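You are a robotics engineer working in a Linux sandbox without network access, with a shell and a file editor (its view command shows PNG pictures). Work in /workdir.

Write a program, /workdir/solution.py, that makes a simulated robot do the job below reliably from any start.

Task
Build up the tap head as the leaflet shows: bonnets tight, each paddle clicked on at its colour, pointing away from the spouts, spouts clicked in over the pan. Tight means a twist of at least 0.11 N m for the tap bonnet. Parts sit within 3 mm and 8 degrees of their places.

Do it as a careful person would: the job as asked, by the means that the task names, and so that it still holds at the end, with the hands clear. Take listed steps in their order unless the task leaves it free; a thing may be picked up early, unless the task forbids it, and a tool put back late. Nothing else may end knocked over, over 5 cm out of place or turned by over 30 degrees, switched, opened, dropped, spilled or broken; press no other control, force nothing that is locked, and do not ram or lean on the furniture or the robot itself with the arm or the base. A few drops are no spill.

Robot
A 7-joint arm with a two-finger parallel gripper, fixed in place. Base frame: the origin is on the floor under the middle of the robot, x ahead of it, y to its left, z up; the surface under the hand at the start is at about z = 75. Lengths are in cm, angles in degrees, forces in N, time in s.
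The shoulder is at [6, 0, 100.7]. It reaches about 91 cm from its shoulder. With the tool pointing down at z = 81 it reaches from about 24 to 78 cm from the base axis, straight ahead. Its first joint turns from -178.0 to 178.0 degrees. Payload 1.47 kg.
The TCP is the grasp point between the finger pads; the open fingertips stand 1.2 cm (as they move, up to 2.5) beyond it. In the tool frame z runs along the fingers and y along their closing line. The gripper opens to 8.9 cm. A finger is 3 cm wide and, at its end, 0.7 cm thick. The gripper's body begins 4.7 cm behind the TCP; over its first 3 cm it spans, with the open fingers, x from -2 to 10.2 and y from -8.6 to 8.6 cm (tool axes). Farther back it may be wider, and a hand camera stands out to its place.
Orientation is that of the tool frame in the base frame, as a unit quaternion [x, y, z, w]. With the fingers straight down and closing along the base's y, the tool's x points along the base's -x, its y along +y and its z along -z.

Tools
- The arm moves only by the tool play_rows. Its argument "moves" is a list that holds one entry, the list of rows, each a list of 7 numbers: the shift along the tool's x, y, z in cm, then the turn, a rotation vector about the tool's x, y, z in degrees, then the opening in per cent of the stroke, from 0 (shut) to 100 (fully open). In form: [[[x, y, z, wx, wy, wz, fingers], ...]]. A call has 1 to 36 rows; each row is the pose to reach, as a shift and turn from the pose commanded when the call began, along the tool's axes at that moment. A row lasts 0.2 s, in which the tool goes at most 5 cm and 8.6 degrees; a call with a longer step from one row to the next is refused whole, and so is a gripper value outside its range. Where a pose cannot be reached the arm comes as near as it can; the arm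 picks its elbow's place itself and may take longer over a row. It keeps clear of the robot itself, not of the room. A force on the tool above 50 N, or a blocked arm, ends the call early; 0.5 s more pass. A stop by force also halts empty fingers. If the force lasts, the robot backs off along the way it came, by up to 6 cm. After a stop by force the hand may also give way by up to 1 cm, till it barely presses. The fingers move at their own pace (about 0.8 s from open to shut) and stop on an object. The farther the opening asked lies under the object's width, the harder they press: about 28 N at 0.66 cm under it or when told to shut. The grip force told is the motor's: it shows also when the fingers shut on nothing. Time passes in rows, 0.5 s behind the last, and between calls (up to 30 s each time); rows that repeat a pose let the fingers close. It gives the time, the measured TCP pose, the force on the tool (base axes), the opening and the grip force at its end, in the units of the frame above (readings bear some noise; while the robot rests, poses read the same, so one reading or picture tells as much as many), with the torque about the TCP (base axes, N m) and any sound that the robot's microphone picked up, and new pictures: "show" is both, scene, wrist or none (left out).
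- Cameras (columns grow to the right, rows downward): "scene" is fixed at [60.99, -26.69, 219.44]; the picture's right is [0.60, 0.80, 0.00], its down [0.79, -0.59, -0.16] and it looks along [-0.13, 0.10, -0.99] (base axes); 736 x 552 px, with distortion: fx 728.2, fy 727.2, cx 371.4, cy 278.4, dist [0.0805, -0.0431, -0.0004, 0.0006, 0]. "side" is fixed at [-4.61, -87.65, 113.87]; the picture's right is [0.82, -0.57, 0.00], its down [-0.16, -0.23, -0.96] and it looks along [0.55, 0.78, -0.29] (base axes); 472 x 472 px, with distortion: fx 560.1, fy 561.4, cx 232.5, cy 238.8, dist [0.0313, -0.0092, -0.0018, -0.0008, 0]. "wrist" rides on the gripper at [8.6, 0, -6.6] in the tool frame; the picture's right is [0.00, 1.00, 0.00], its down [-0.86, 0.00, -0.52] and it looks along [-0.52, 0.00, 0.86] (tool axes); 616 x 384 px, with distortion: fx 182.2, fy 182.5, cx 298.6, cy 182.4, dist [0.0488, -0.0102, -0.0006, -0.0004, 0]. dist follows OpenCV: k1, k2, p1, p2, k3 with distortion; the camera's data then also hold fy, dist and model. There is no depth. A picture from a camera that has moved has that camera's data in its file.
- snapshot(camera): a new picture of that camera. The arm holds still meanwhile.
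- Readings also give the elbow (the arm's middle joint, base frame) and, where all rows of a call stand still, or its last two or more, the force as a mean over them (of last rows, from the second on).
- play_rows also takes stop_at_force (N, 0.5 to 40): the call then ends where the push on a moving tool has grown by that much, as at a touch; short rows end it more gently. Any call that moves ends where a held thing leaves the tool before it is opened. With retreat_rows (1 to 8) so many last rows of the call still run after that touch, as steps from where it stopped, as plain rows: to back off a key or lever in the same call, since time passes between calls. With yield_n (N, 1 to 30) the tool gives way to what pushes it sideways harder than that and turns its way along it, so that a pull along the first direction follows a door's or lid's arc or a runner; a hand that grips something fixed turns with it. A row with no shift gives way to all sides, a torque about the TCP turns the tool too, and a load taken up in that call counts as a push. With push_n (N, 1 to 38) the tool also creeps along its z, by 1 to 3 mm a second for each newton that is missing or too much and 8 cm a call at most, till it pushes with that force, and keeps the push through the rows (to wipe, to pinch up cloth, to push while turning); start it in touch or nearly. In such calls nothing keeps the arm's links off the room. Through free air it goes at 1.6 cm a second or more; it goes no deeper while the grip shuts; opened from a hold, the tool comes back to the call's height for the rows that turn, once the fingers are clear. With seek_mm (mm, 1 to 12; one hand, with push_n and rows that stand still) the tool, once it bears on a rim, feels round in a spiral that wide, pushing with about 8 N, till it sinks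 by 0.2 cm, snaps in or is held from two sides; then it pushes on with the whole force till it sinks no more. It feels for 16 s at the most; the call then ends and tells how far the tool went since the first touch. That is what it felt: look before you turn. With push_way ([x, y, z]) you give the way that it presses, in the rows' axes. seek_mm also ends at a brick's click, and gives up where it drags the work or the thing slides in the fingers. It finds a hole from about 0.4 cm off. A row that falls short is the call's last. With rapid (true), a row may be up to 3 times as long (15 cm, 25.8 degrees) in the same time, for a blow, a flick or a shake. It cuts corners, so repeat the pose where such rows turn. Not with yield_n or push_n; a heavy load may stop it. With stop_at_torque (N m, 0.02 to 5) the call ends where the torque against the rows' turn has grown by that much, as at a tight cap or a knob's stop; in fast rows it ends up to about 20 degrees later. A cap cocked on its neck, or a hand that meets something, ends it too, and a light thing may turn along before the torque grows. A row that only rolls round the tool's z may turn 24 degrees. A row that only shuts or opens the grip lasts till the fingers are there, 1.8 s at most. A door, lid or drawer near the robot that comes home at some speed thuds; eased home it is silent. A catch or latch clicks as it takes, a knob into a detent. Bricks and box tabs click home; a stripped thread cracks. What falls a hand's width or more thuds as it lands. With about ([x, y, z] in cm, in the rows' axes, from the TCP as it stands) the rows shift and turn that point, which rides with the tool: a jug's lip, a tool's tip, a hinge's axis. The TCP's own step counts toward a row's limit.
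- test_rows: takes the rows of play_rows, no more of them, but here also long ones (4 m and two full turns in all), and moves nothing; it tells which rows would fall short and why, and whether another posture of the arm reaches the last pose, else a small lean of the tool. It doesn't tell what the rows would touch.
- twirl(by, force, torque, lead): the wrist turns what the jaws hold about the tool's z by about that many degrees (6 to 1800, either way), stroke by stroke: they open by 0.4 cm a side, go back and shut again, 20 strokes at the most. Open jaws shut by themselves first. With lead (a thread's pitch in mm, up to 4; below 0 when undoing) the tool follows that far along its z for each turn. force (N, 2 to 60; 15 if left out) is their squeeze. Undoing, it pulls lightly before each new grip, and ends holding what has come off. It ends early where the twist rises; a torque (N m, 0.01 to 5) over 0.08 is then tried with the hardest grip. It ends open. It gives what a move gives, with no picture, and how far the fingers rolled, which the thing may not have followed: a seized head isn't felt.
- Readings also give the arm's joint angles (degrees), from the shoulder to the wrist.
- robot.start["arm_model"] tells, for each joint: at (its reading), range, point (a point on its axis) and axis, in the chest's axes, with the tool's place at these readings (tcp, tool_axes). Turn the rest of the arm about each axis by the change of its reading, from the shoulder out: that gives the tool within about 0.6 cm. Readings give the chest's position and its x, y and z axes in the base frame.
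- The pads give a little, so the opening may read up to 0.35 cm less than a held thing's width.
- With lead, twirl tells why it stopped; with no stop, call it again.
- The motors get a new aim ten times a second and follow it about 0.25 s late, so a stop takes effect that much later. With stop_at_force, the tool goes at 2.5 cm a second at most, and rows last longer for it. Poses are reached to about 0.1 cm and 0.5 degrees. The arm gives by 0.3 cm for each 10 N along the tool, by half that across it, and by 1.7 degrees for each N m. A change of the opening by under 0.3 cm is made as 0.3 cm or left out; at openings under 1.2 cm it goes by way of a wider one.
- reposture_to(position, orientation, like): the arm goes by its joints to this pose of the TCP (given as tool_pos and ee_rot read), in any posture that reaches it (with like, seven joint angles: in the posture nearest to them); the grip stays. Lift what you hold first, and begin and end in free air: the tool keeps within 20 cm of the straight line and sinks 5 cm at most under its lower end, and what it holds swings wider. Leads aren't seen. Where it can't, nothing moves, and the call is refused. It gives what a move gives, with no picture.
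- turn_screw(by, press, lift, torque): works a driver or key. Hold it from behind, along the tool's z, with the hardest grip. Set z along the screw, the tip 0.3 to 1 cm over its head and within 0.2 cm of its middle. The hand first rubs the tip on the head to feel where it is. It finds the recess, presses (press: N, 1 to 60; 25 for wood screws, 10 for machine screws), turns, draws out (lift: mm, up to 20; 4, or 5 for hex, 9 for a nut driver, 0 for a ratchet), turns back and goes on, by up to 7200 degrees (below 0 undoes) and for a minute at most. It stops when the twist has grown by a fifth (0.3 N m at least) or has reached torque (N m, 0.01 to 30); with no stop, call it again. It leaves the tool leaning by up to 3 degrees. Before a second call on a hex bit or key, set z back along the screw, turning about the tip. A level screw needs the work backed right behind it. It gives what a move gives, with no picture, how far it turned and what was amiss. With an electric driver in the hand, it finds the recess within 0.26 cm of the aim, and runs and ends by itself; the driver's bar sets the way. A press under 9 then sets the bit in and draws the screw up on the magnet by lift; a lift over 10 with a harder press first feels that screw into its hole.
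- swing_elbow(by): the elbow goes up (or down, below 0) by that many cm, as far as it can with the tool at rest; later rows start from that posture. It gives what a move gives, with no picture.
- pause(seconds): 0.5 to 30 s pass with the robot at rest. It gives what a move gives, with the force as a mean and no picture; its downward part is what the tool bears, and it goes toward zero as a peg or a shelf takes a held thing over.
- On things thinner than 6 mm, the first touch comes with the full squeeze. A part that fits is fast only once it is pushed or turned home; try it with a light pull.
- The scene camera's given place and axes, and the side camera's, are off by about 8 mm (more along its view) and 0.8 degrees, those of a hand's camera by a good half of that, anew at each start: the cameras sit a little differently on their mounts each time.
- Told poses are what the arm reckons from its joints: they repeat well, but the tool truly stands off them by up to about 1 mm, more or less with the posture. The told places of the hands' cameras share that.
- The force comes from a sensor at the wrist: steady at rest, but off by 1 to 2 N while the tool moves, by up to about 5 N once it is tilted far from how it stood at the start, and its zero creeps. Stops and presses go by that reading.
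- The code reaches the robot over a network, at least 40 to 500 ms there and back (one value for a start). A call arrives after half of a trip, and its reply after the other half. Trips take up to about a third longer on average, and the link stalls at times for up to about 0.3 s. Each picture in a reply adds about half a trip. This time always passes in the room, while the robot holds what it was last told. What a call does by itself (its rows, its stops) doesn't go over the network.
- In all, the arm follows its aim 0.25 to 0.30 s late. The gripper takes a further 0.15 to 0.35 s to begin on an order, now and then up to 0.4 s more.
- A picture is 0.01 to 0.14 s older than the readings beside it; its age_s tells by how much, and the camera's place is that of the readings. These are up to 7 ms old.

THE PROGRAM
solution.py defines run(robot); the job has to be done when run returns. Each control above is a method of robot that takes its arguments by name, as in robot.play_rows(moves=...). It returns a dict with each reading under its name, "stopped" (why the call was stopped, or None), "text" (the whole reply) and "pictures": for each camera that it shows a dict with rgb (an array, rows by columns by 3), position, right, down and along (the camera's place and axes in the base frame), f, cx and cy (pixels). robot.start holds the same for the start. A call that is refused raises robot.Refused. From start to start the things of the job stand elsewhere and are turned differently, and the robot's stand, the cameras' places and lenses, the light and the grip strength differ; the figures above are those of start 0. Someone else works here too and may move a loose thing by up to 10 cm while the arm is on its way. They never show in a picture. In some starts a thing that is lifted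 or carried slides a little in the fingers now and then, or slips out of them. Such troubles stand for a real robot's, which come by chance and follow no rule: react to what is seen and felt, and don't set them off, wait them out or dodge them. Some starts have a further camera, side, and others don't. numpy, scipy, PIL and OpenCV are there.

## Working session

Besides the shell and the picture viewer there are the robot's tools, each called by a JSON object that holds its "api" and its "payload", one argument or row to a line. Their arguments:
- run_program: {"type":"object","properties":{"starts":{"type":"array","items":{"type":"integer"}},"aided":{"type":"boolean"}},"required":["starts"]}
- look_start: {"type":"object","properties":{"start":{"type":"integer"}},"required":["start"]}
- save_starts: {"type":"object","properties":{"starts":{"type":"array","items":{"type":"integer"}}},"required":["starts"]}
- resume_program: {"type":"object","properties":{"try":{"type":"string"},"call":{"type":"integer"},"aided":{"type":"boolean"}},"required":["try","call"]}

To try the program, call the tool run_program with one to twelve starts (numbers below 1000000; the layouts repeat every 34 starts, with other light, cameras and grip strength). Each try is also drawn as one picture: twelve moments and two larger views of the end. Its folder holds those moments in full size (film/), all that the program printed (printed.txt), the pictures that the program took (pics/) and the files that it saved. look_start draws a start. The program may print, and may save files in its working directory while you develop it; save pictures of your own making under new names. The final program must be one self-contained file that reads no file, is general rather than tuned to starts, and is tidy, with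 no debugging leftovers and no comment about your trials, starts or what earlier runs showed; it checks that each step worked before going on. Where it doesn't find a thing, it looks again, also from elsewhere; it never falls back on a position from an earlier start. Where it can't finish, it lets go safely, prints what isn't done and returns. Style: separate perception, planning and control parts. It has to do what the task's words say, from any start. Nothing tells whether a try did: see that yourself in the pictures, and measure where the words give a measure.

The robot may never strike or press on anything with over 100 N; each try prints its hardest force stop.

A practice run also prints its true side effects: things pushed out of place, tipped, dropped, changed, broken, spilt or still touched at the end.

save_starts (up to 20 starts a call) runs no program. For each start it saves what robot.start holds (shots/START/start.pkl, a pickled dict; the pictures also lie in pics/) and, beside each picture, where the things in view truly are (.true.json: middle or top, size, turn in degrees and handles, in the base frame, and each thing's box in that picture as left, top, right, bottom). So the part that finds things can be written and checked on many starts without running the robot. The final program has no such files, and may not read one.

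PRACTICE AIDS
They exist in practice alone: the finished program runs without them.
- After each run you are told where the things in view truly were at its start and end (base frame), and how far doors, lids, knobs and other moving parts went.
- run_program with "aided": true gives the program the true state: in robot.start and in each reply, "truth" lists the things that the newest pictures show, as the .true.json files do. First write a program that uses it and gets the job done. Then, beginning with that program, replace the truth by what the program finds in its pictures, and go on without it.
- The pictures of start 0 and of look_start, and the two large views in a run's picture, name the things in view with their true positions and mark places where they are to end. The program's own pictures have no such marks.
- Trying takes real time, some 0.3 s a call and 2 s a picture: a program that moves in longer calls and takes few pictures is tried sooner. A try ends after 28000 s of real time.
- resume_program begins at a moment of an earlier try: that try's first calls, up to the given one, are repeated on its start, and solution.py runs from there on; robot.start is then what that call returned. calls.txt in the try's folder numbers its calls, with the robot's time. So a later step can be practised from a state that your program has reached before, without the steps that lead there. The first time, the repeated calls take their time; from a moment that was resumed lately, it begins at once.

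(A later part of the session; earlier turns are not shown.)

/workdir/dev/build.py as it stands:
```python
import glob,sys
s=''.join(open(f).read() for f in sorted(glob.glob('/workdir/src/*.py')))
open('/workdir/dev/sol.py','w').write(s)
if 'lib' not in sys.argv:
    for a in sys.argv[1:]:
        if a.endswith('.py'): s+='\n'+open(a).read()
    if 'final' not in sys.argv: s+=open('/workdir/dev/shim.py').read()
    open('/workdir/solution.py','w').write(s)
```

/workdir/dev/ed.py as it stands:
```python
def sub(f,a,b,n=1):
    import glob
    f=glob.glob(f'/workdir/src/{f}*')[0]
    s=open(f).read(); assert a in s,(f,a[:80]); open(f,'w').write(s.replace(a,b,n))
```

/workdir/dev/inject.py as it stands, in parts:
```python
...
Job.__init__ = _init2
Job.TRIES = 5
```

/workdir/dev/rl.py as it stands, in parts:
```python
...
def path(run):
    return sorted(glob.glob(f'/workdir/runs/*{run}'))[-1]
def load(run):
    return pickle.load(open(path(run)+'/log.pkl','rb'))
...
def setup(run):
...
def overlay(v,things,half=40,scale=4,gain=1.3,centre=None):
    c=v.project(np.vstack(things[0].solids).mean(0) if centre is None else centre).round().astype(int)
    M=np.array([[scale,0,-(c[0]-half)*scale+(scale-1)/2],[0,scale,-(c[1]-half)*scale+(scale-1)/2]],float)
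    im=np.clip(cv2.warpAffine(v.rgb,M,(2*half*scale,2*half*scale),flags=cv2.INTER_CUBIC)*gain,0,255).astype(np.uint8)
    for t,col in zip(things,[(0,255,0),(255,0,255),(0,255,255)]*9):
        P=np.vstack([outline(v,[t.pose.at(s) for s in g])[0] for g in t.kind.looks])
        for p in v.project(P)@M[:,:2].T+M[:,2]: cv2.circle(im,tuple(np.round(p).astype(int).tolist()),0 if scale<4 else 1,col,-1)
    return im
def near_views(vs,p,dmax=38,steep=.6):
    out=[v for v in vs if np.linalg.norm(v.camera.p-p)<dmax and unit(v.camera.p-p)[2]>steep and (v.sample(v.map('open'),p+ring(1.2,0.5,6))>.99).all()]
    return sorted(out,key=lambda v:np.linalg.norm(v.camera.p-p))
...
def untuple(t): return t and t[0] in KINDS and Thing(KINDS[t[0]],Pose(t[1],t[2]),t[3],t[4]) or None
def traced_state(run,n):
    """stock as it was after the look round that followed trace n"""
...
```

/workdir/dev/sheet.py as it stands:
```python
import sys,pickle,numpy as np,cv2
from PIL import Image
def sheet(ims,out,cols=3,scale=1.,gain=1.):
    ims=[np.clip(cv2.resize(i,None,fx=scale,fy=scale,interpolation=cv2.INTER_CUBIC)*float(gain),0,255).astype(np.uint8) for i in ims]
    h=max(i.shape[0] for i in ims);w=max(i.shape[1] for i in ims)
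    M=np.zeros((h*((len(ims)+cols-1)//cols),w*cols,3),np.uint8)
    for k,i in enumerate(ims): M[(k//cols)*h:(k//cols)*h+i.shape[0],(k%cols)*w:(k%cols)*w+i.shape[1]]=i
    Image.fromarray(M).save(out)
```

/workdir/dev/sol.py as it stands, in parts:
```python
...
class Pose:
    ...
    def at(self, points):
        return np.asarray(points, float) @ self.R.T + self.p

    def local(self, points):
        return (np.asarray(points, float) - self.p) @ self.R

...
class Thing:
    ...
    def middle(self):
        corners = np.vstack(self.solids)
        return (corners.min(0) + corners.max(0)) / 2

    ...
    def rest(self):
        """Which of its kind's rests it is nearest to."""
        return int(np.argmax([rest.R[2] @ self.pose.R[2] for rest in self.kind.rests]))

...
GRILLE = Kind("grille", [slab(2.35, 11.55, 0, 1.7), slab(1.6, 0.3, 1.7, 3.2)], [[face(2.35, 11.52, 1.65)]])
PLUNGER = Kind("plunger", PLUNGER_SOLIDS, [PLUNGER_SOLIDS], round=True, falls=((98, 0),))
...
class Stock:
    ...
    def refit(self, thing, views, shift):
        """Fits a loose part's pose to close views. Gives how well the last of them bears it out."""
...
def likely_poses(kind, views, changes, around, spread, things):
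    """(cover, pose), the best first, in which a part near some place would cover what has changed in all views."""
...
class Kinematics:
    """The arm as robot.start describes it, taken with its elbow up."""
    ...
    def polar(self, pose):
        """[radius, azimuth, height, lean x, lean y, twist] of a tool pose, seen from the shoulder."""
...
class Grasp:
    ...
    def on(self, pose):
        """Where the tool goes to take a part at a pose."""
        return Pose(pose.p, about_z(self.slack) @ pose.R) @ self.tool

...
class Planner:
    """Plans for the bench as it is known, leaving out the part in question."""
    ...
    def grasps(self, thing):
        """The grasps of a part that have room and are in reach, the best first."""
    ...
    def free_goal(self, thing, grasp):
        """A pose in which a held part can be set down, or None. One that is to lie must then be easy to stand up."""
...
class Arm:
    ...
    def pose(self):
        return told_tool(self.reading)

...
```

{"api": "run_program", "payload": {
  "starts": [139,153,175,183,185,210,214,215],
  "aided": true
}}

```text
start 139: the program ran to its end; ended at 1289 s after 497 calls; force stops 0; side effects: none; picture: runs/033_start139/film.png
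truly, at the start (base frame, cm): drip pan middle [31.7, 19.3, 76.0], turned -93.0 degrees; drip grille middle [32.8, -11.6, 76.6], turned 79.0 degrees; tap plunger middle [51.6, 32.2, 77.3], turned -99.0 degrees; tap spring middle [62.6, -2.5, 75.7], turned 51.0 degrees; tap plunger middle [62.0, 26.9, 77.3], turned 58.0 degrees; tap spring middle [47.2, 48.5, 75.7], turned 89.0 degrees; tap plunger middle [62.4, 6.8, 77.3], turned -144.0 degrees; tap spring middle [37.8, 18.8, 75.7], turned 64.0 degrees; tap bonnet middle [42.5, 43.7, 75.9], turned 141.0 degrees; red tap paddle middle [37.6, -28.6, 76.0], turned 145.0 degrees; spout middle [43.2, -22.4, 79.3], turned 11.0 degrees; tap bonnet middle [49.4, 37.4, 75.9], turned 113.0 degrees; yellow tap paddle middle [43.4, -38.0, 76.0], turned -57.0 degrees; spout middle [49.1, -21.3, 79.3], turned 11.0 degrees; tap bonnet middle [70.1, 40.6, 75.9], turned -4.0 degrees; blue tap paddle middle [69.9, -25.3, 76.0], turned -84.0 degrees
truly, at the end (base frame, cm): drip pan middle [45.3, 5.9, 76.6], turned -90.0 degrees; drip grille middle [45.2, 6.0, 77.6], turned 90.0 degrees; tap plunger middle [55.5, -2.6, 81.9], turned -130.0 degrees; tap spring middle [55.4, 5.9, 81.5], turned -168.0 degrees; tap plunger middle [55.5, 6.0, 81.9], turned 29.0 degrees; tap spring middle [55.5, 14.5, 81.5], turned 19.0 degrees; tap spring middle [55.5, -2.6, 81.6], turned 45.0 degrees; tap bonnet middle [55.5, 14.5, 81.9], turned 101.0 degrees; red tap paddle middle [57.3, 14.6, 83.8], turned -88.0 degrees; spout middle [48.7, 5.9, 81.6], turned -89.0 degrees; tap bonnet middle [55.5, 6.0, 81.9], turned 55.0 degrees; yellow tap paddle middle [57.4, 6.0, 83.8], turned -90.0 degrees; spout middle [48.7, -2.5, 81.6], turned -90.0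 degrees; tap bonnet middle [55.5, -2.5, 81.9], turned -45.0 degrees; blue tap paddle middle [57.4, -2.5, 83.8], turned -89.0 degrees; spout middle [48.7, 14.5, 81.6], turned -89.0 degrees
real 563 cpu 27 | [497] The tap head is built up.

start 153: the program ran to its end; ended at 1283 s after 481 calls; force stops 0; side effects: none; picture: runs/033_start153/film.png
truly, at the start (base frame, cm): drip pan middle [22.7, 34.7, 76.0], turned -52.0 degrees; drip grille middle [40.8, 16.1, 76.6], turned -43.0 degrees; tap plunger middle [26.2, 68.2, 77.3], turned 153.0 degrees; tap spring middle [30.8, 38.7, 75.7], turned 65.0 degrees; tap plunger middle [26.8, 41.6, 77.3], turned -13.0 degrees; tap spring middle [37.6, 55.8, 75.7], turned 93.0 degrees; tap plunger middle [35.5, 74.1, 77.3], turned 61.0 degrees; tap spring middle [45.1, 58.8, 75.7], turned 151.0 degrees; tap bonnet middle [13.1, 61.0, 75.9], turned 85.0 degrees; red tap paddle middle [60.7, 5.2, 76.0], turned 176.0 degrees; spout middle [60.9, 19.9, 79.3], turned 65.0 degrees; tap bonnet middle [28.0, 63.4, 75.9], turned -149.0 degrees; yellow tap paddle middle [71.7, 22.2, 76.0], turned 105.0 degrees; spout middle [63.4, 25.3, 79.3], turned 65.0 degrees; tap bonnet middle [34.5, 66.4, 75.9], turned 6.0 degrees; blue tap paddle middle [79.2, 34.2, 76.0], turned -100.0 degrees
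truly, at the end (base frame, cm): drip pan middle [42.0, 36.3, 76.6], turned -45.0 degrees; drip grille middle [42.0, 36.3, 77.6], turned -45.0 degrees; tap plunger middle [49.2, 43.5, 81.9], turned 127.0 degrees; tap spring middle [43.1, 49.4, 81.6], turned 60.0 degrees; tap plunger middle [55.2, 37.4, 81.9], turned -38.0 degrees; tap spring middle [55.2, 37.5, 81.5], turned -12.0 degrees; tap plunger middle [43.1, 49.4, 81.9], turned 29.0 degrees; tap spring middle [49.2, 43.4, 81.6], turned 95.0 degrees; tap bonnet middle [43.1, 49.5, 81.9], turned 50.0 degrees; red tap paddle middle [44.4, 50.8, 83.8], turned -44.0 degrees; spout middle [38.3, 44.7, 81.6], turned -45.0 degrees; tap bonnet middle [49.1, 43.5, 81.9], turned 180.0 degrees; yellow tap paddle middle [50.4, 44.9, 83.8], turned -42.0 degrees; spout middle [50.3, 32.6, 81.6], turned -45.0 degrees; tap bonnet middle [55.2, 37.5, 81.9], turned -17.0 degrees; blue tap paddle middle [56.4, 38.8, 83.8], turned -44.0 degrees
real 549 cpu 27 | [481] The tap head is built up.

start 175: the program ran to its end; ended at 1358 s after 579 calls; force stops 0; side effects: none; picture: runs/033_start175/film.png
truly, at the start (base frame, cm): drip pan middle [20.6, 40.0, 76.0], turned 131.0 degrees; drip grille middle [41.8, 14.3, 76.6], turned -50.0 degrees; tap plunger middle [32.3, 67.5, 77.3], turned -46.0 degrees; tap spring middle [14.9, 66.1, 75.7], turned -57.0 degrees; tap plunger middle [20.6, 69.0, 77.3], turned 144.0 degrees; tap spring middle [45.9, 60.4, 75.7], turned -175.0 degrees; tap plunger middle [46.7, 55.6, 77.3], turned 28.0 degrees; tap spring middle [57.4, 49.2, 75.7], turned 44.0 degrees; tap bonnet middle [12.4, 56.3, 75.9], turned 103.0 degrees; red tap paddle middle [66.1,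 23.2, 76.0], turned 164.0 degrees; spout middle [52.8, 18.4, 79.3], turned 62.0 degrees; tap bonnet middle [21.5, 63.5, 75.9], turned 129.0 degrees; yellow tap paddle middle [72.7, 17.7, 76.0], turned -87.0 degrees; spout middle [55.6, 23.7, 79.3], turned 62.0 degrees; tap bonnet middle [14.4, 79.5, 75.9], turned 60.0 degrees; blue tap paddle middle [70.6, 43.1, 76.0], turned 162.0 degrees
truly, at the end (base frame, cm): drip pan middle [38.4, 39.7, 76.6], turned 135.0 degrees; drip grille middle [38.4, 39.7, 77.6], turned -45.0 degrees; tap plunger middle [51.6, 41.1, 81.9], turned -73.0 degrees; tap spring middle [39.5, 53.0, 81.5], turned -82.0 degrees; tap plunger middle [45.6, 47.0, 81.9], turned 107.0 degrees; tap spring middle [45.6, 47.0, 81.6], turned 149.0 degrees; tap plunger middle [39.6, 53.0, 81.9], turned -8.0 degrees; tap spring middle [51.7, 41.1, 81.5], turned 107.0 degrees; tap bonnet middle [39.6, 53.0, 81.9], turned 78.0 degrees; red tap paddle middle [40.9, 54.4, 83.8], turned -44.0 degrees; spout middle [46.8, 36.2, 81.6], turned -45.0 degrees; tap bonnet middle [45.6, 47.0, 81.9], turned 99.0 degrees; yellow tap paddle middle [46.9, 48.4, 83.8], turned -43.0 degrees; spout middle [40.8, 42.2, 81.6], turned -44.0 degrees; tap bonnet middle [51.6, 41.0, 81.9], turned 1.0 degrees; blue tap paddle middle [52.9, 42.4, 83.8], turned -43.0 degrees
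real 611 cpu 44 | [579] The tap head is built up.

start 183: the program ran to its end; ended at 933 s after 488 calls; force stops 0; side effects: none; picture: runs/033_start183/film.png
truly, at the start (base frame, cm): drip pan middle [18.9, 42.8, 76.0], turned 128.0 degrees; drip grille middle [44.2, 19.0, 76.6], turned 140.0 degrees; tap plunger middle [39.8, 63.7, 77.3], turned 87.0 degrees; tap spring middle [24.9, 52.1, 75.7], turned -131.0 degrees; tap plunger middle [11.8, 63.2, 77.3], turned -109.0 degrees; tap spring middle [52.3, 49.3, 75.7], turned -119.0 degrees; tap plunger middle [19.5, 62.9, 77.3], turned 35.0 degrees; tap spring middle [30.2, 31.0, 75.7], turned -72.0 degrees; tap bonnet middle [16.6, 66.8, 75.9], turned 133.0 degrees; red tap paddle middle [57.4, 11.3, 76.0], turned -53.0 degrees; spout middle [55.1, 25.4, 79.3], turned 20.0 degrees; tap bonnet middle [21.9, 71.5, 75.9], turned -42.0 degrees; yellow tap paddle middle [59.5, 3.7, 76.0], turned -17.0 degrees; spout middle [60.7, 27.4, 79.3], turned 20.0 degrees; tap bonnet middle [29.5, 69.0, 75.9], turned 61.0 degrees; blue tap paddle middle [76.3, 26.5, 76.0], turned -121.0 degrees
truly, at the end (base frame, cm): drip pan middle [38.4, 39.6, 76.6], turned 135.0 degrees; drip grille middle [38.4, 39.7, 77.6], turned 135.0 degrees; tap plunger middle [39.5, 53.1, 81.9], turned 58.0 degrees; tap spring middle [24.9, 52.1, 75.7], turned -131.0 degrees; tap plunger middle [45.6, 47.1, 81.9], turned -139.0 degrees; tap spring middle [52.3, 49.3, 75.7], turned -119.0 degrees; tap plunger middle [45.2, 34.9, 77.6], turned -70.0 degrees; tap spring middle [30.2, 31.0, 75.7], turned -72.0 degrees; tap bonnet middle [16.6, 66.8, 75.9], turned 133.0 degrees; red tap paddle middle [57.4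, 11.3, 76.0], turned -53.0 degrees; spout middle [55.1, 25.4, 79.3], turned 20.0 degrees; tap bonnet middle [21.9, 71.5, 75.9], turned -42.0 degrees; yellow tap paddle middle [59.5, 3.7, 76.0], turned -17.0 degrees; spout middle [60.7, 27.4, 79.3], turned 20.0 degrees; tap bonnet middle [29.5, 69.0, 75.9], turned 61.0 degrees; blue tap paddle middle [76.3, 26.5, 76.0], turned -121.0 degrees
real 483 cpu 97 | [488] Not done: fitting the plunger of the blue valve; fitting the spring of the red valve; fitting the spring of the yellow valve; fitting the spring of the blue valve; fitting the bonnet of the red

start 185: the program ran to its end; ended at 1209 s after 498 calls; force stops 0; side effects: none; picture: runs/033_start185/film.png
truly, at the start (base frame, cm): drip pan middle [31.4, 20.1, 76.0], turned -86.0 degrees; drip grille middle [34.5, -12.2, 76.6], turned -70.0 degrees; tap plunger middle [58.0, 29.3, 77.3], turned 176.0 degrees; tap spring middle [44.8, 17.4, 75.7], turned 145.0 degrees; tap plunger middle [61.9, 4.3, 77.3], turned 20.0 degrees; tap spring middle [42.1, 4.7, 76.9], turned -138.0 degrees; tap plunger middle [61.5, 28.6, 77.3], turned -23.0 degrees; tap spring middle [46.3, 34.6, 75.7], turned 123.0 degrees; tap bonnet middle [40.4, 36.4, 75.9], turned 53.0 degrees; red tap paddle middle [38.8, -34.2, 76.0], turned 24.0 degrees; spout middle [48.5, -24.9, 79.3], turned 14.0 degrees; tap bonnet middle [43.4, 41.8, 75.9], turned -6.0 degrees; yellow tap paddle middle [46.7, -33.6, 76.0], turned 98.0 degrees; spout middle [54.4, -23.4, 79.3], turned 14.0 degrees; tap bonnet middle [68.1, 37.7, 75.9], turned 129.0 degrees; blue tap paddle middle [64.6, -33.4, 76.0], turned 71.0 degrees
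truly, at the end (base frame, cm): drip pan middle [45.3, 1.1, 76.6], turned -89.0 degrees; drip grille middle [45.3, 1.0, 77.6], turned -89.0 degrees; tap plunger middle [55.5, -7.4, 81.9], turned 136.0 degrees; tap spring middle [55.6, 1.0, 81.5], turned 68.0 degrees; tap plunger middle [55.4, 9.5, 81.9], turned -8.0 degrees; tap spring middle [55.5, 9.6, 81.6], turned -151.0 degrees; tap plunger middle [55.5, 1.1, 81.9], turned -52.0 degrees; tap spring middle [55.5, -7.4, 81.6], turned 86.0 degrees; tap bonnet middle [55.5, 1.0, 81.9], turned 7.0 degrees; red tap paddle middle [57.3, 9.5, 83.8], turned -90.0 degrees; spout middle [48.6, 9.5, 81.6], turned -89.0 degrees; tap bonnet middle [55.5, 9.5, 81.9], turned -78.0 degrees; yellow tap paddle middle [57.3, 1.1, 83.8], turned -89.0 degrees; spout middle [48.7, -7.5, 81.6], turned -90.0 degrees; tap bonnet middle [55.5, -7.5, 81.9], turned 80.0 degrees; blue tap paddle middle [57.4, -7.5, 83.8], turned -90.0 degrees
real 531 cpu 27 | [498] The tap head is built up.

start 210: the program ran to its end; ended at 1222 s after 500 calls; force stops 0; side effects: none; picture: runs/033_start210/film.png
truly, at the start (base frame, cm): drip pan middle [34.6, 21.5, 76.0], turned -88.0 degrees; drip grille middle [35.3, -11.0, 76.6], turned -90.0 degrees; tap plunger middle [37.8, 40.9, 77.3], turned 134.0 degrees; tap spring middle [51.8, 16.2, 76.3], turned 106.0 degrees; tap plunger middle [56.5, 37.5, 77.3], turned -64.0 degrees; tap spring middle [52.0, 38.1, 75.7], turned 49.0 degrees; tap plunger middle [69.7, 17.2, 77.3], turned -148.0 degrees; tap spring middle [43.8, 12.4, 75.7], turned -54.0 degrees; tap bonnet middle [45.9, 39.8, 75.9], turned 64.0 degrees; red tap paddle middle [40.7, -41.2, 76.0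], turned -146.0 degrees; spout middle [57.6, -20.7, 79.3], turned 36.0 degrees; tap bonnet middle [65.2, 31.3, 75.9], turned 100.0 degrees; yellow tap paddle middle [61.3, -32.6, 76.0], turned -168.0 degrees; spout middle [62.5, -17.1, 79.3], turned 36.0 degrees; tap bonnet middle [59.0, 46.2, 75.9], turned -107.0 degrees; blue tap paddle middle [75.7, -17.6, 76.0], turned -81.0 degrees
truly, at the end (base frame, cm): drip pan middle [50.2, 6.1, 76.6], turned -90.0 degrees; drip grille middle [50.2, 6.1, 77.6], turned -90.0 degrees; tap plunger middle [60.5, 6.0, 81.9], turned 84.0 degrees; tap spring middle [60.4, 14.5, 81.6], turned 101.0 degrees; tap plunger middle [60.5, -2.4, 81.9], turned -112.0 degrees; tap spring middle [60.4, 6.0, 81.6], turned 8.0 degrees; tap plunger middle [60.5, 14.6, 81.9], turned 61.0 degrees; tap spring middle [60.5, -2.5, 81.6], turned -66.0 degrees; tap bonnet middle [60.5, -2.5, 81.9], turned 13.0 degrees; red tap paddle middle [62.3, 14.5, 83.8], turned -89.0 degrees; spout middle [53.6, 6.0, 81.6], turned -90.0 degrees; tap bonnet middle [60.5, 6.0, 81.9], turned 84.0 degrees; yellow tap paddle middle [62.3, 6.1, 83.8], turned -87.0 degrees; spout middle [53.7, -2.5, 81.6], turned -90.0 degrees; tap bonnet middle [60.5, 14.5, 81.9], turned -92.0 degrees; blue tap paddle middle [62.3, -2.5, 83.8], turned -92.0 degrees
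real 543 cpu 29 | [500] The tap head is built up.

start 214: the program ran to its end; ended at 1164 s after 496 calls; force stops 0; side effects: none; picture: runs/033_start214/film.png
truly, at the start (base frame, cm): drip pan middle [33.1, 31.8, 76.0], turned -91.0 degrees; drip grille middle [29.3, -2.0, 76.6], turned -92.0 degrees; tap plunger middle [63.2, 18.4, 77.3], turned 60.0 degrees; tap spring middle [43.8, 21.4, 76.3], turned 94.0 degrees; tap plunger middle [55.5, 48.4, 77.3], turned -69.0 degrees; tap spring middle [62.5, 5.5, 75.7], turned 8.0 degrees; tap plunger middle [65.2, 32.4, 77.3], turned -118.0 degrees; tap spring middle [71.1, 31.3, 75.7], turned 159.0 degrees; tap bonnet middle [31.1, 47.6, 75.9], turned 22.0 degrees; red tap paddle middle [33.1, -22.7, 76.0], turned -106.0 degrees; spout middle [44.6, -12.3, 79.3], turned -23.0 degrees; tap bonnet middle [44.9, 46.5, 75.9], turned -134.0 degrees; yellow tap paddle middle [40.6, -24.3, 76.0], turned -180.0 degrees; spout middle [50.1, -14.7, 79.3], turned -23.0 degrees; tap bonnet middle [64.1, 44.8, 75.9], turned -117.0 degrees; blue tap paddle middle [58.5, -29.3, 76.0], turned 101.0 degrees
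truly, at the end (base frame, cm): drip pan middle [45.3, 10.9, 76.6], turned -90.0 degrees; drip grille middle [45.2, 11.0, 77.6], turned -90.0 degrees; tap plunger middle [55.6, 19.5, 81.9], turned -68.0 degrees; tap spring middle [55.5, 19.5, 81.6], turned 73.0 degrees; tap plunger middle [55.5, 2.5, 81.9], turned -110.0 degrees; tap spring middle [55.5, 11.0, 81.5], turned -31.0 degrees; tap plunger middle [55.5, 11.0, 81.9], turned 155.0 degrees; tap bonnet middle [55.5, 19.5, 81.9], turned -12.0 degrees; red tap paddle middle [57.3, 19.5, 83.8], turned -89.0 degrees; spout middle [48.6, 11.0, 81.6], turned -90.0 degrees; tap bonnet middle [55.5, 11.0, 81.9], turned -172.0 degrees; yellow tap paddle middle [57.3, 11.0, 83.8], turned -90.0 degrees; spout middle [48.7, 2.5, 81.6], turned -90.0 degrees; tap bonnet middle [55.5, 2.5, 81.9], turned -146.0 degrees; blue tap paddle middle [57.3, 2.5, 83.8], turned -90.0 degrees; spout middle [48.6, 19.5, 81.6], turned -90.0 degrees
real 529 cpu 30 | [496] The tap head is built up.

start 215: the program ran to its end; ended at 1239 s after 538 calls; force stops 0; side effects: none; picture: runs/033_start215/film.png
truly, at the start (base frame, cm): drip pan middle [34.8, 23.7, 76.0], turned 81.0 degrees; drip grille middle [30.9, -4.2, 76.6], turned 87.0 degrees; tap plunger middle [59.8, 49.7, 77.3], turned -154.0 degrees; tap spring middle [43.1, 54.8, 75.7], turned -84.0 degrees; tap plunger middle [31.1, 42.6, 77.3], turned -43.0 degrees; tap spring middle [39.9, 27.3, 75.7], turned 129.0 degrees; tap plunger middle [46.8, 33.5, 77.3], turned -67.0 degrees; tap spring middle [47.1, 40.6, 76.7], turned -145.0 degrees; tap bonnet middle [39.1, 41.5, 75.9], turned 36.0 degrees; red tap paddle middle [46.2, -18.1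, 76.0], turned -142.0 degrees; spout middle [41.9, -5.0, 79.3], turned -17.0 degrees; tap bonnet middle [38.8, 58.0, 75.9], turned -111.0 degrees; yellow tap paddle middle [58.5, -20.0, 76.0], turned 111.0 degrees; spout middle [47.6, -6.8, 79.3], turned -18.0 degrees; tap bonnet middle [51.0, 53.7, 75.9], turned -165.0 degrees; blue tap paddle middle [73.5, -8.8, 76.0], turned 71.0 degrees
truly, at the end (base frame, cm): drip pan middle [45.2, 15.9, 76.6], turned 90.0 degrees; drip grille middle [45.2, 15.9, 77.6], turned 90.0 degrees; tap plunger middle [55.4, 24.5, 81.9], turned -168.0 degrees; tap spring middle [55.4, 24.5, 81.6], turned -104.0 degrees; tap plunger middle [55.5, 16.1, 81.9], turned -86.0 degrees; tap spring middle [55.5, 7.6, 81.6], turned 148.0 degrees; tap plunger middle [55.6, 7.5, 81.9], turned -105.0 degrees; tap spring middle [55.5, 16.1, 81.5], turned -172.0 degrees; tap bonnet middle [55.5, 7.5, 81.9], turned -9.0 degrees; red tap paddle middle [57.3, 24.6, 83.8], turned -88.0 degrees; spout middle [48.6, 15.9, 81.6], turned -88.0 degrees; tap bonnet middle [55.5, 24.5, 81.9], turned -160.0 degrees; yellow tap paddle middle [57.3, 16.1, 83.8], turned -88.0 degrees; spout middle [48.6, 7.5, 81.6], turned -90.0 degrees; tap bonnet middle [55.5, 16.0, 81.9], turned 163.0 degrees; blue tap paddle middle [57.3, 7.4, 83.8], turned -93.0 degrees
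real 557 cpu 32 | [538] The tap head is built up.
```

```bash
cd /workdir && grep -E "While|traced|met " runs/033_start{139,153,175,185,210,214,215}/out.txt | sed 's/runs.033_start//; s/.out.txt//' | cut -c1-150; echo; sed -n '/plunger of the yellow/,$p' runs/033_start183/out.txt | cut -c1-150 | head -36
```

```text
175:[432] While fitting the spout of the red valve: the arm was stopped: stopped in row 1: the held thing left the tool; the commanded pose is now the
175:[443]   traced spout [53. 18. 83.] -> (array([49.2, 18.5, 75.8]), 92, 0.38) true ([49.2, 18.7, 75.7], 93)
215:[81] While fitting the grille: the grille was not gripped well

[122] fitting the plunger of the yellow valve
[124]   seen plunger 0.52 [-0.08  0.08] [11.66 63.18 74.97]
[127]   seen plunger 0.47 [ 0.01 -0.  ] [11.66 63.18 74.97]
[129]   took plunger 0 0 0.56 27.6 [ 63.  85.  80.   0.  -0. 176.]
[135]   down True -0.02
[140] fitting the plunger of the blue valve
[142]   seen plunger 0.53 [-0.05  0.07] [19.36 62.9  74.97]
[145]   seen plunger 0.46 [0.01 0.  ] [19.37 62.9  74.97]
[147]   took plunger 0 0 0.56 26.8 [ 64.  78.  80.  -0.   0. 183.]
[150] While fitting the plunger of the blue valve: the arm was stopped: stopped in row 14: the held thing left the tool; the commanded pose is now the
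[161]   traced plunger [52. 41. 86.] -> (array([46.3, 35.9, 80.1]), 17, 0.44) true ([45.2, 34.9, 77.6], 126)
[185]   seen plunger 0.5 [-0.03  0.  ] [45.96 35.81 78.08]
[188]   seen plunger 0.73 [0.01 0.  ] [45.97 35.82 78.12]
[190]   took plunger 0 0 0.0 22.5 [ 54.  42.  83.   0.   1. 180.]
[190] While fitting the plunger of the blue valve: the plunger was not gripped well
[201]   traced plunger [46. 36. 80.] -> (array([46.7, 35.4, 77.2]), 144, 0.5) true ([45.2, 34.9, 77.6], 126)
[225]   seen plunger 0.54 [-0.02 -0.06] [45.92 36.09 78.94]
[225] While fitting the plunger of the blue valve: the plunger cannot be got at
[235]   traced plunger [47. 35. 77.] -> (array([46.8, 35.5, 77.3]), 143, 0.45) true ([45.2, 34.9, 77.6], 126)
[259]   seen plunger 0.55 [0.   0.04] [45.89 36.12 78.96]
[259] While fitting the plunger of the blue valve: the plunger cannot be got at
[270]   traced plunger [47. 35. 77.] -> (array([45.7, 36.3, 79.8]), 33, 0.48) true ([45.2, 34.9, 77.6], 126)
[294]   seen plunger 0.5 [-0.1   0.06] [46.29 35.73 78.2 ]
[297]   seen plunger 0.5 [-0.01  0.02] [46.27 35.75 78.21]
[299]   took plunger 0 0 0.0 22.9 [ 54.  42.  83.  -0.  -0. 179.]
[299] While fitting the plunger of the blue valve: the plunger was not gripped well
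[310]   traced plunger [46. 36. 80.] -> (array([46. , 36.8, 79.7]), 40, 0.41) true ([45.2, 34.9, 77.6], 126)
[334]   seen plunger 0.4 [-0.02 -0.02] [46.24 35.59 78.15]
[337]   seen plunger 0.47 [-0.02  0.02] [46.22 35.61 78.18]
[339]   took plunger 0 0 0.0 23.2 [ 54.  42.  83.  -0.   0. 207.]
[339] While fitting the plunger of the blue valve: the plunger was not gripped well
[350]   traced plunger [46. 37. 80.] -> (array([46. , 36. , 79.2]), 33, 0.47) true ([45.2, 34.9, 77.6], 126)
[374]   seen plunger 0.43 [-0.28  0.26] [46.38 35.66 77.92]
[377]   seen plunger 0.43 [-0.1   0.11] [46.29 35.77 78.2 ]
[379]   took plunger 0 0 0.0 22.8 [ 54.  42.  83.   0.   0. 149.]
[379] While fitting the plunger of the blue valve: the plunger was not gripped well
```

```bash
cd /workdir && cat > /tmp/a.py <<'EOF'
from rl import *
log,vs,rig,head=setup('033_start183')
T=[t for v in vs[-12:] for t in v.truth or [] if 'plunger' in t['name']]
print({(tuple(t['centre']),t['tilt']) for t in T})
p=np.array([45.2,34.9,77.6]); print(head.pose.local(p).round(1))
nv=[v for v in near_views(vs,p) if v.i>160][:6]
ims=[overlay(v,[],30,5,centre=p) for v in nv]; print([v.i for v in nv])
cv2.imwrite('v/a.png',np.vstack([np.hstack(ims[:3]),np.hstack(ims[3:6])])[...,::-1])
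EOF
dev/py /tmp/a.py
```

```text
{((45.6, 47.1, 81.9), 0), ((45.2, 34.9, 77.6), 126), ((39.5, 53.1, 81.9), 0)}
[-8.9 -8.3  2.6]
[259, 225, 374, 441, 334, 294]
```

View /workdir/v/a.png

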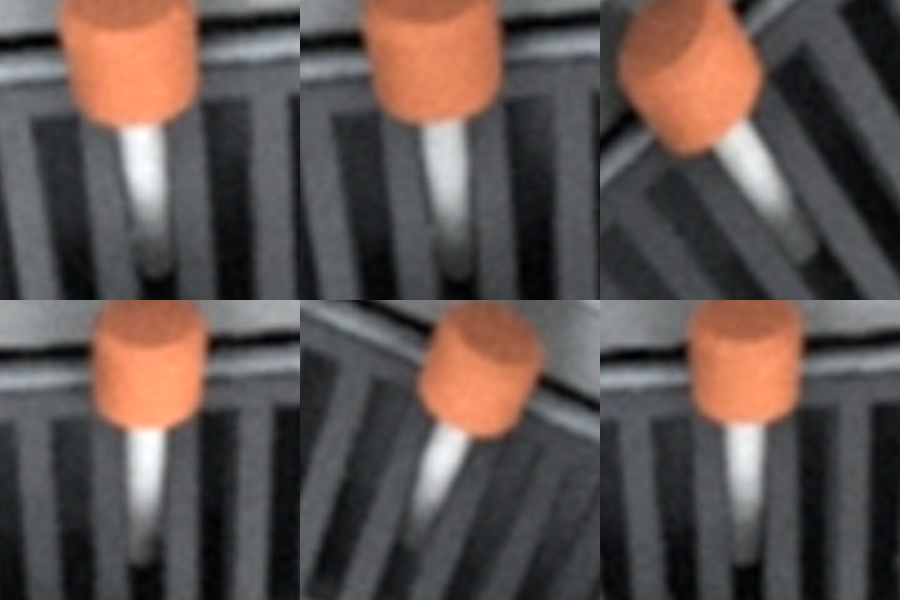

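```bash
cd /workdir && cat > /tmp/e.py <<'EOF'
from ed import sub
sub('33','''    for cover, pose in likely_poses(part.kind, views, changes, part.middle, 14 if part.searches else 9, things):
''','''    solid = [thing for thing in things if not (thing.kind is GRILLE and part.kind is PLUNGER)]      # a stem fits a slot
    for cover, pose in likely_poses(part.kind, views, changes, part.middle, 14 if part.searches else 9, solid):
''')
EOF
dev/py /tmp/e.py; python dev/build.py lib; cat > /tmp/a.py <<'EOF'
from rl import *
log,vs,rig,head=setup('033_start183'); kin=Kinematics(log[0][2])
for n in (161,201,235,270):
    st,kin,f,wit,vs,d=traced_state('033_start183',n)
    cup=head.pose.local(f.pose.at([0,0,.5])).round(1)
    P=Planner(kin,st,f); gs=list(islice(P.grasps(f),2))
    print(n,f.middle.round(1),round(np.degrees(np.arccos(f.pose.R[2,2]))),round(f.support,2),'cup',cup,f.rest,[(g.hold.width,round(g.cost,1)) for g in gs])
    if n==161: cv2.imwrite('v/a.png',np.hstack([overlay(v,[f],30,4) for v in wit])[...,::-1])
EOF
dev/py /tmp/a.py
```

```text
161 [45.7 35.1 77.2] 143 0.5 cup [-7.7 -8.4  3.5] 1 [(1.6, np.float64(5.3)), (1.6, np.float64(5.8))]
201 [46.1 35.3 77.1] 151 0.54 cup [-7.5 -8.3  3.6] 1 [(1.6, np.float64(5.8)), (1.6, np.float64(5.8))]
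235 [46.  35.1 77.2] 144 0.46 cup [-7.5 -8.3  3.5] 1 [(1.6, np.float64(5.8)), (1.6, np.float64(5.3))]
270 [45.7 36.3 79.9] 32 0.48 cup [-7.5 -8.3  3.5] 0 [(0.6, np.float64(0.0)), (0.6, np.float64(0.0))]
```

View /workdir/v/a.png

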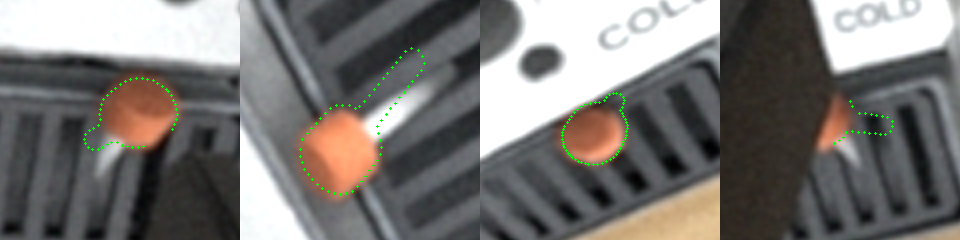

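```bash
cd /workdir && cat > /tmp/a.py <<'EOF'
from rl import *
for n,k in ((161,185),(201,225),(235,259)):
    st,kin,f,wit,vs,d=traced_state('033_start183',n); head=st.head
    v=[v for v in vs if v.i==k]
    st.refit(f,v,.8)
    cup=head.pose.local(f.pose.at([0,0,.5])).round(1)
    P=Planner(kin,st,f); gs=list(islice(P.grasps(f),8))
    print(n,f.middle.round(1),round(np.degrees(np.arccos(f.pose.R[2,2]))),round(f.support,2),'cup',cup,f.rest,[(g.hold.width,round(float(g.cost),1),head.pose.local(g.on(f.pose).p).round(1).tolist(),P.free_goal(f,g) is not None) for g in gs[:3]])
    g=gs[0] if gs else None
    if g: print('   rest tilt',round(np.degrees(np.arccos(g.rest[2,2]))), 'tool', kin.polar(g.on(f.pose)).round())
EOF
dev/py /tmp/a.py
```

```text
161 [45.5 35.3 77.3] 140 0.5 cup [-7.5 -8.3  3.5] 1 [(1.6, 5.3, [-8.8, -8.2, 5.3], True), (1.6, 5.8, [-8.8, -8.2, 5.3], True), (1.6, 4.9, [-8.4, -8.2, 5.3], True)]
   rest tilt 140 tool [ 53.  42.  80.   0.  -0. 181.]
201 [46.1 35.2 77. ] 151 0.54 cup [-7.6 -8.3  3.5] 1 [(1.6, 5.8, [-8.6, -9.0, 5.3], True), (1.6, 5.8, [-8.6, -9.0, 5.3], True), (1.6, 7.1, [-8.6, -9.0, 5.7], True)]
   rest tilt 151 tool [ 53.  41.  80.  -0.   0. 220.]
235 [45.8 35.1 77.2] 142 0.46 cup [-7.5 -8.3  3.5] 1 [(1.6, 5.3, [-8.8, -8.6, 5.3], True), (1.6, 5.8, [-8.8, -8.6, 5.3], True), (1.6, 5.3, [-8.8, -8.6, 5.3], True)]
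   rest tilt 142 tool [ 53.  41.  80.   0.  -0. 201.]
```

```bash
cd /workdir && cat > /tmp/a.py <<'EOF'
from rl import *
import rl
log,vs,rig,head=setup('033_start183')
d=pickle.load(open(path('033_start183')+'/trace_0201.pkl','rb'))
rl.find_dropped=lambda part,wit,*a: untuple(d['found'])
st,kin,f,wit,vs,d=traced_state('033_start183',201)
st.refit(f,[v for v in vs if v.i==225],.8)
print(head.pose.local(f.pose.p).round(2),head.pose.local(f.pose.at([0,0,4.6])).round(2),f.rest,[(t.name,head.pose.local(t.middle).round().tolist()) for t in st.loose if np.linalg.norm(t.middle-f.middle)<8])
P=Planner(kin,st,f); gs=list(islice(P.grasps(f),8))
print([(g.hold.width,round(float(g.cost),1),round(np.degrees(np.arccos(g.rest[2,2]))),P.free_goal(f,g) is not None) for g in gs])
EOF
dev/py /tmp/a.py
```

```text
[-7.54 -8.01  3.97] [ -7.61 -10.65   0.2 ] 1 [('plunger', [-8.0, -9.0, 2.0])]
[]
```

```bash
cd /workdir; sed -i 's/^_ODDS = .*/_ODDS = dict(pan=.3, grille=.3, plunger=.3, spring=.2, bonnet=.2, paddle=.3, spout=.1)/; s/Job.TRIES = 5/Job.TRIES = 6/' dev/inject.py && python dev/build.py dev/inject.py
```

```text
(no output)
```

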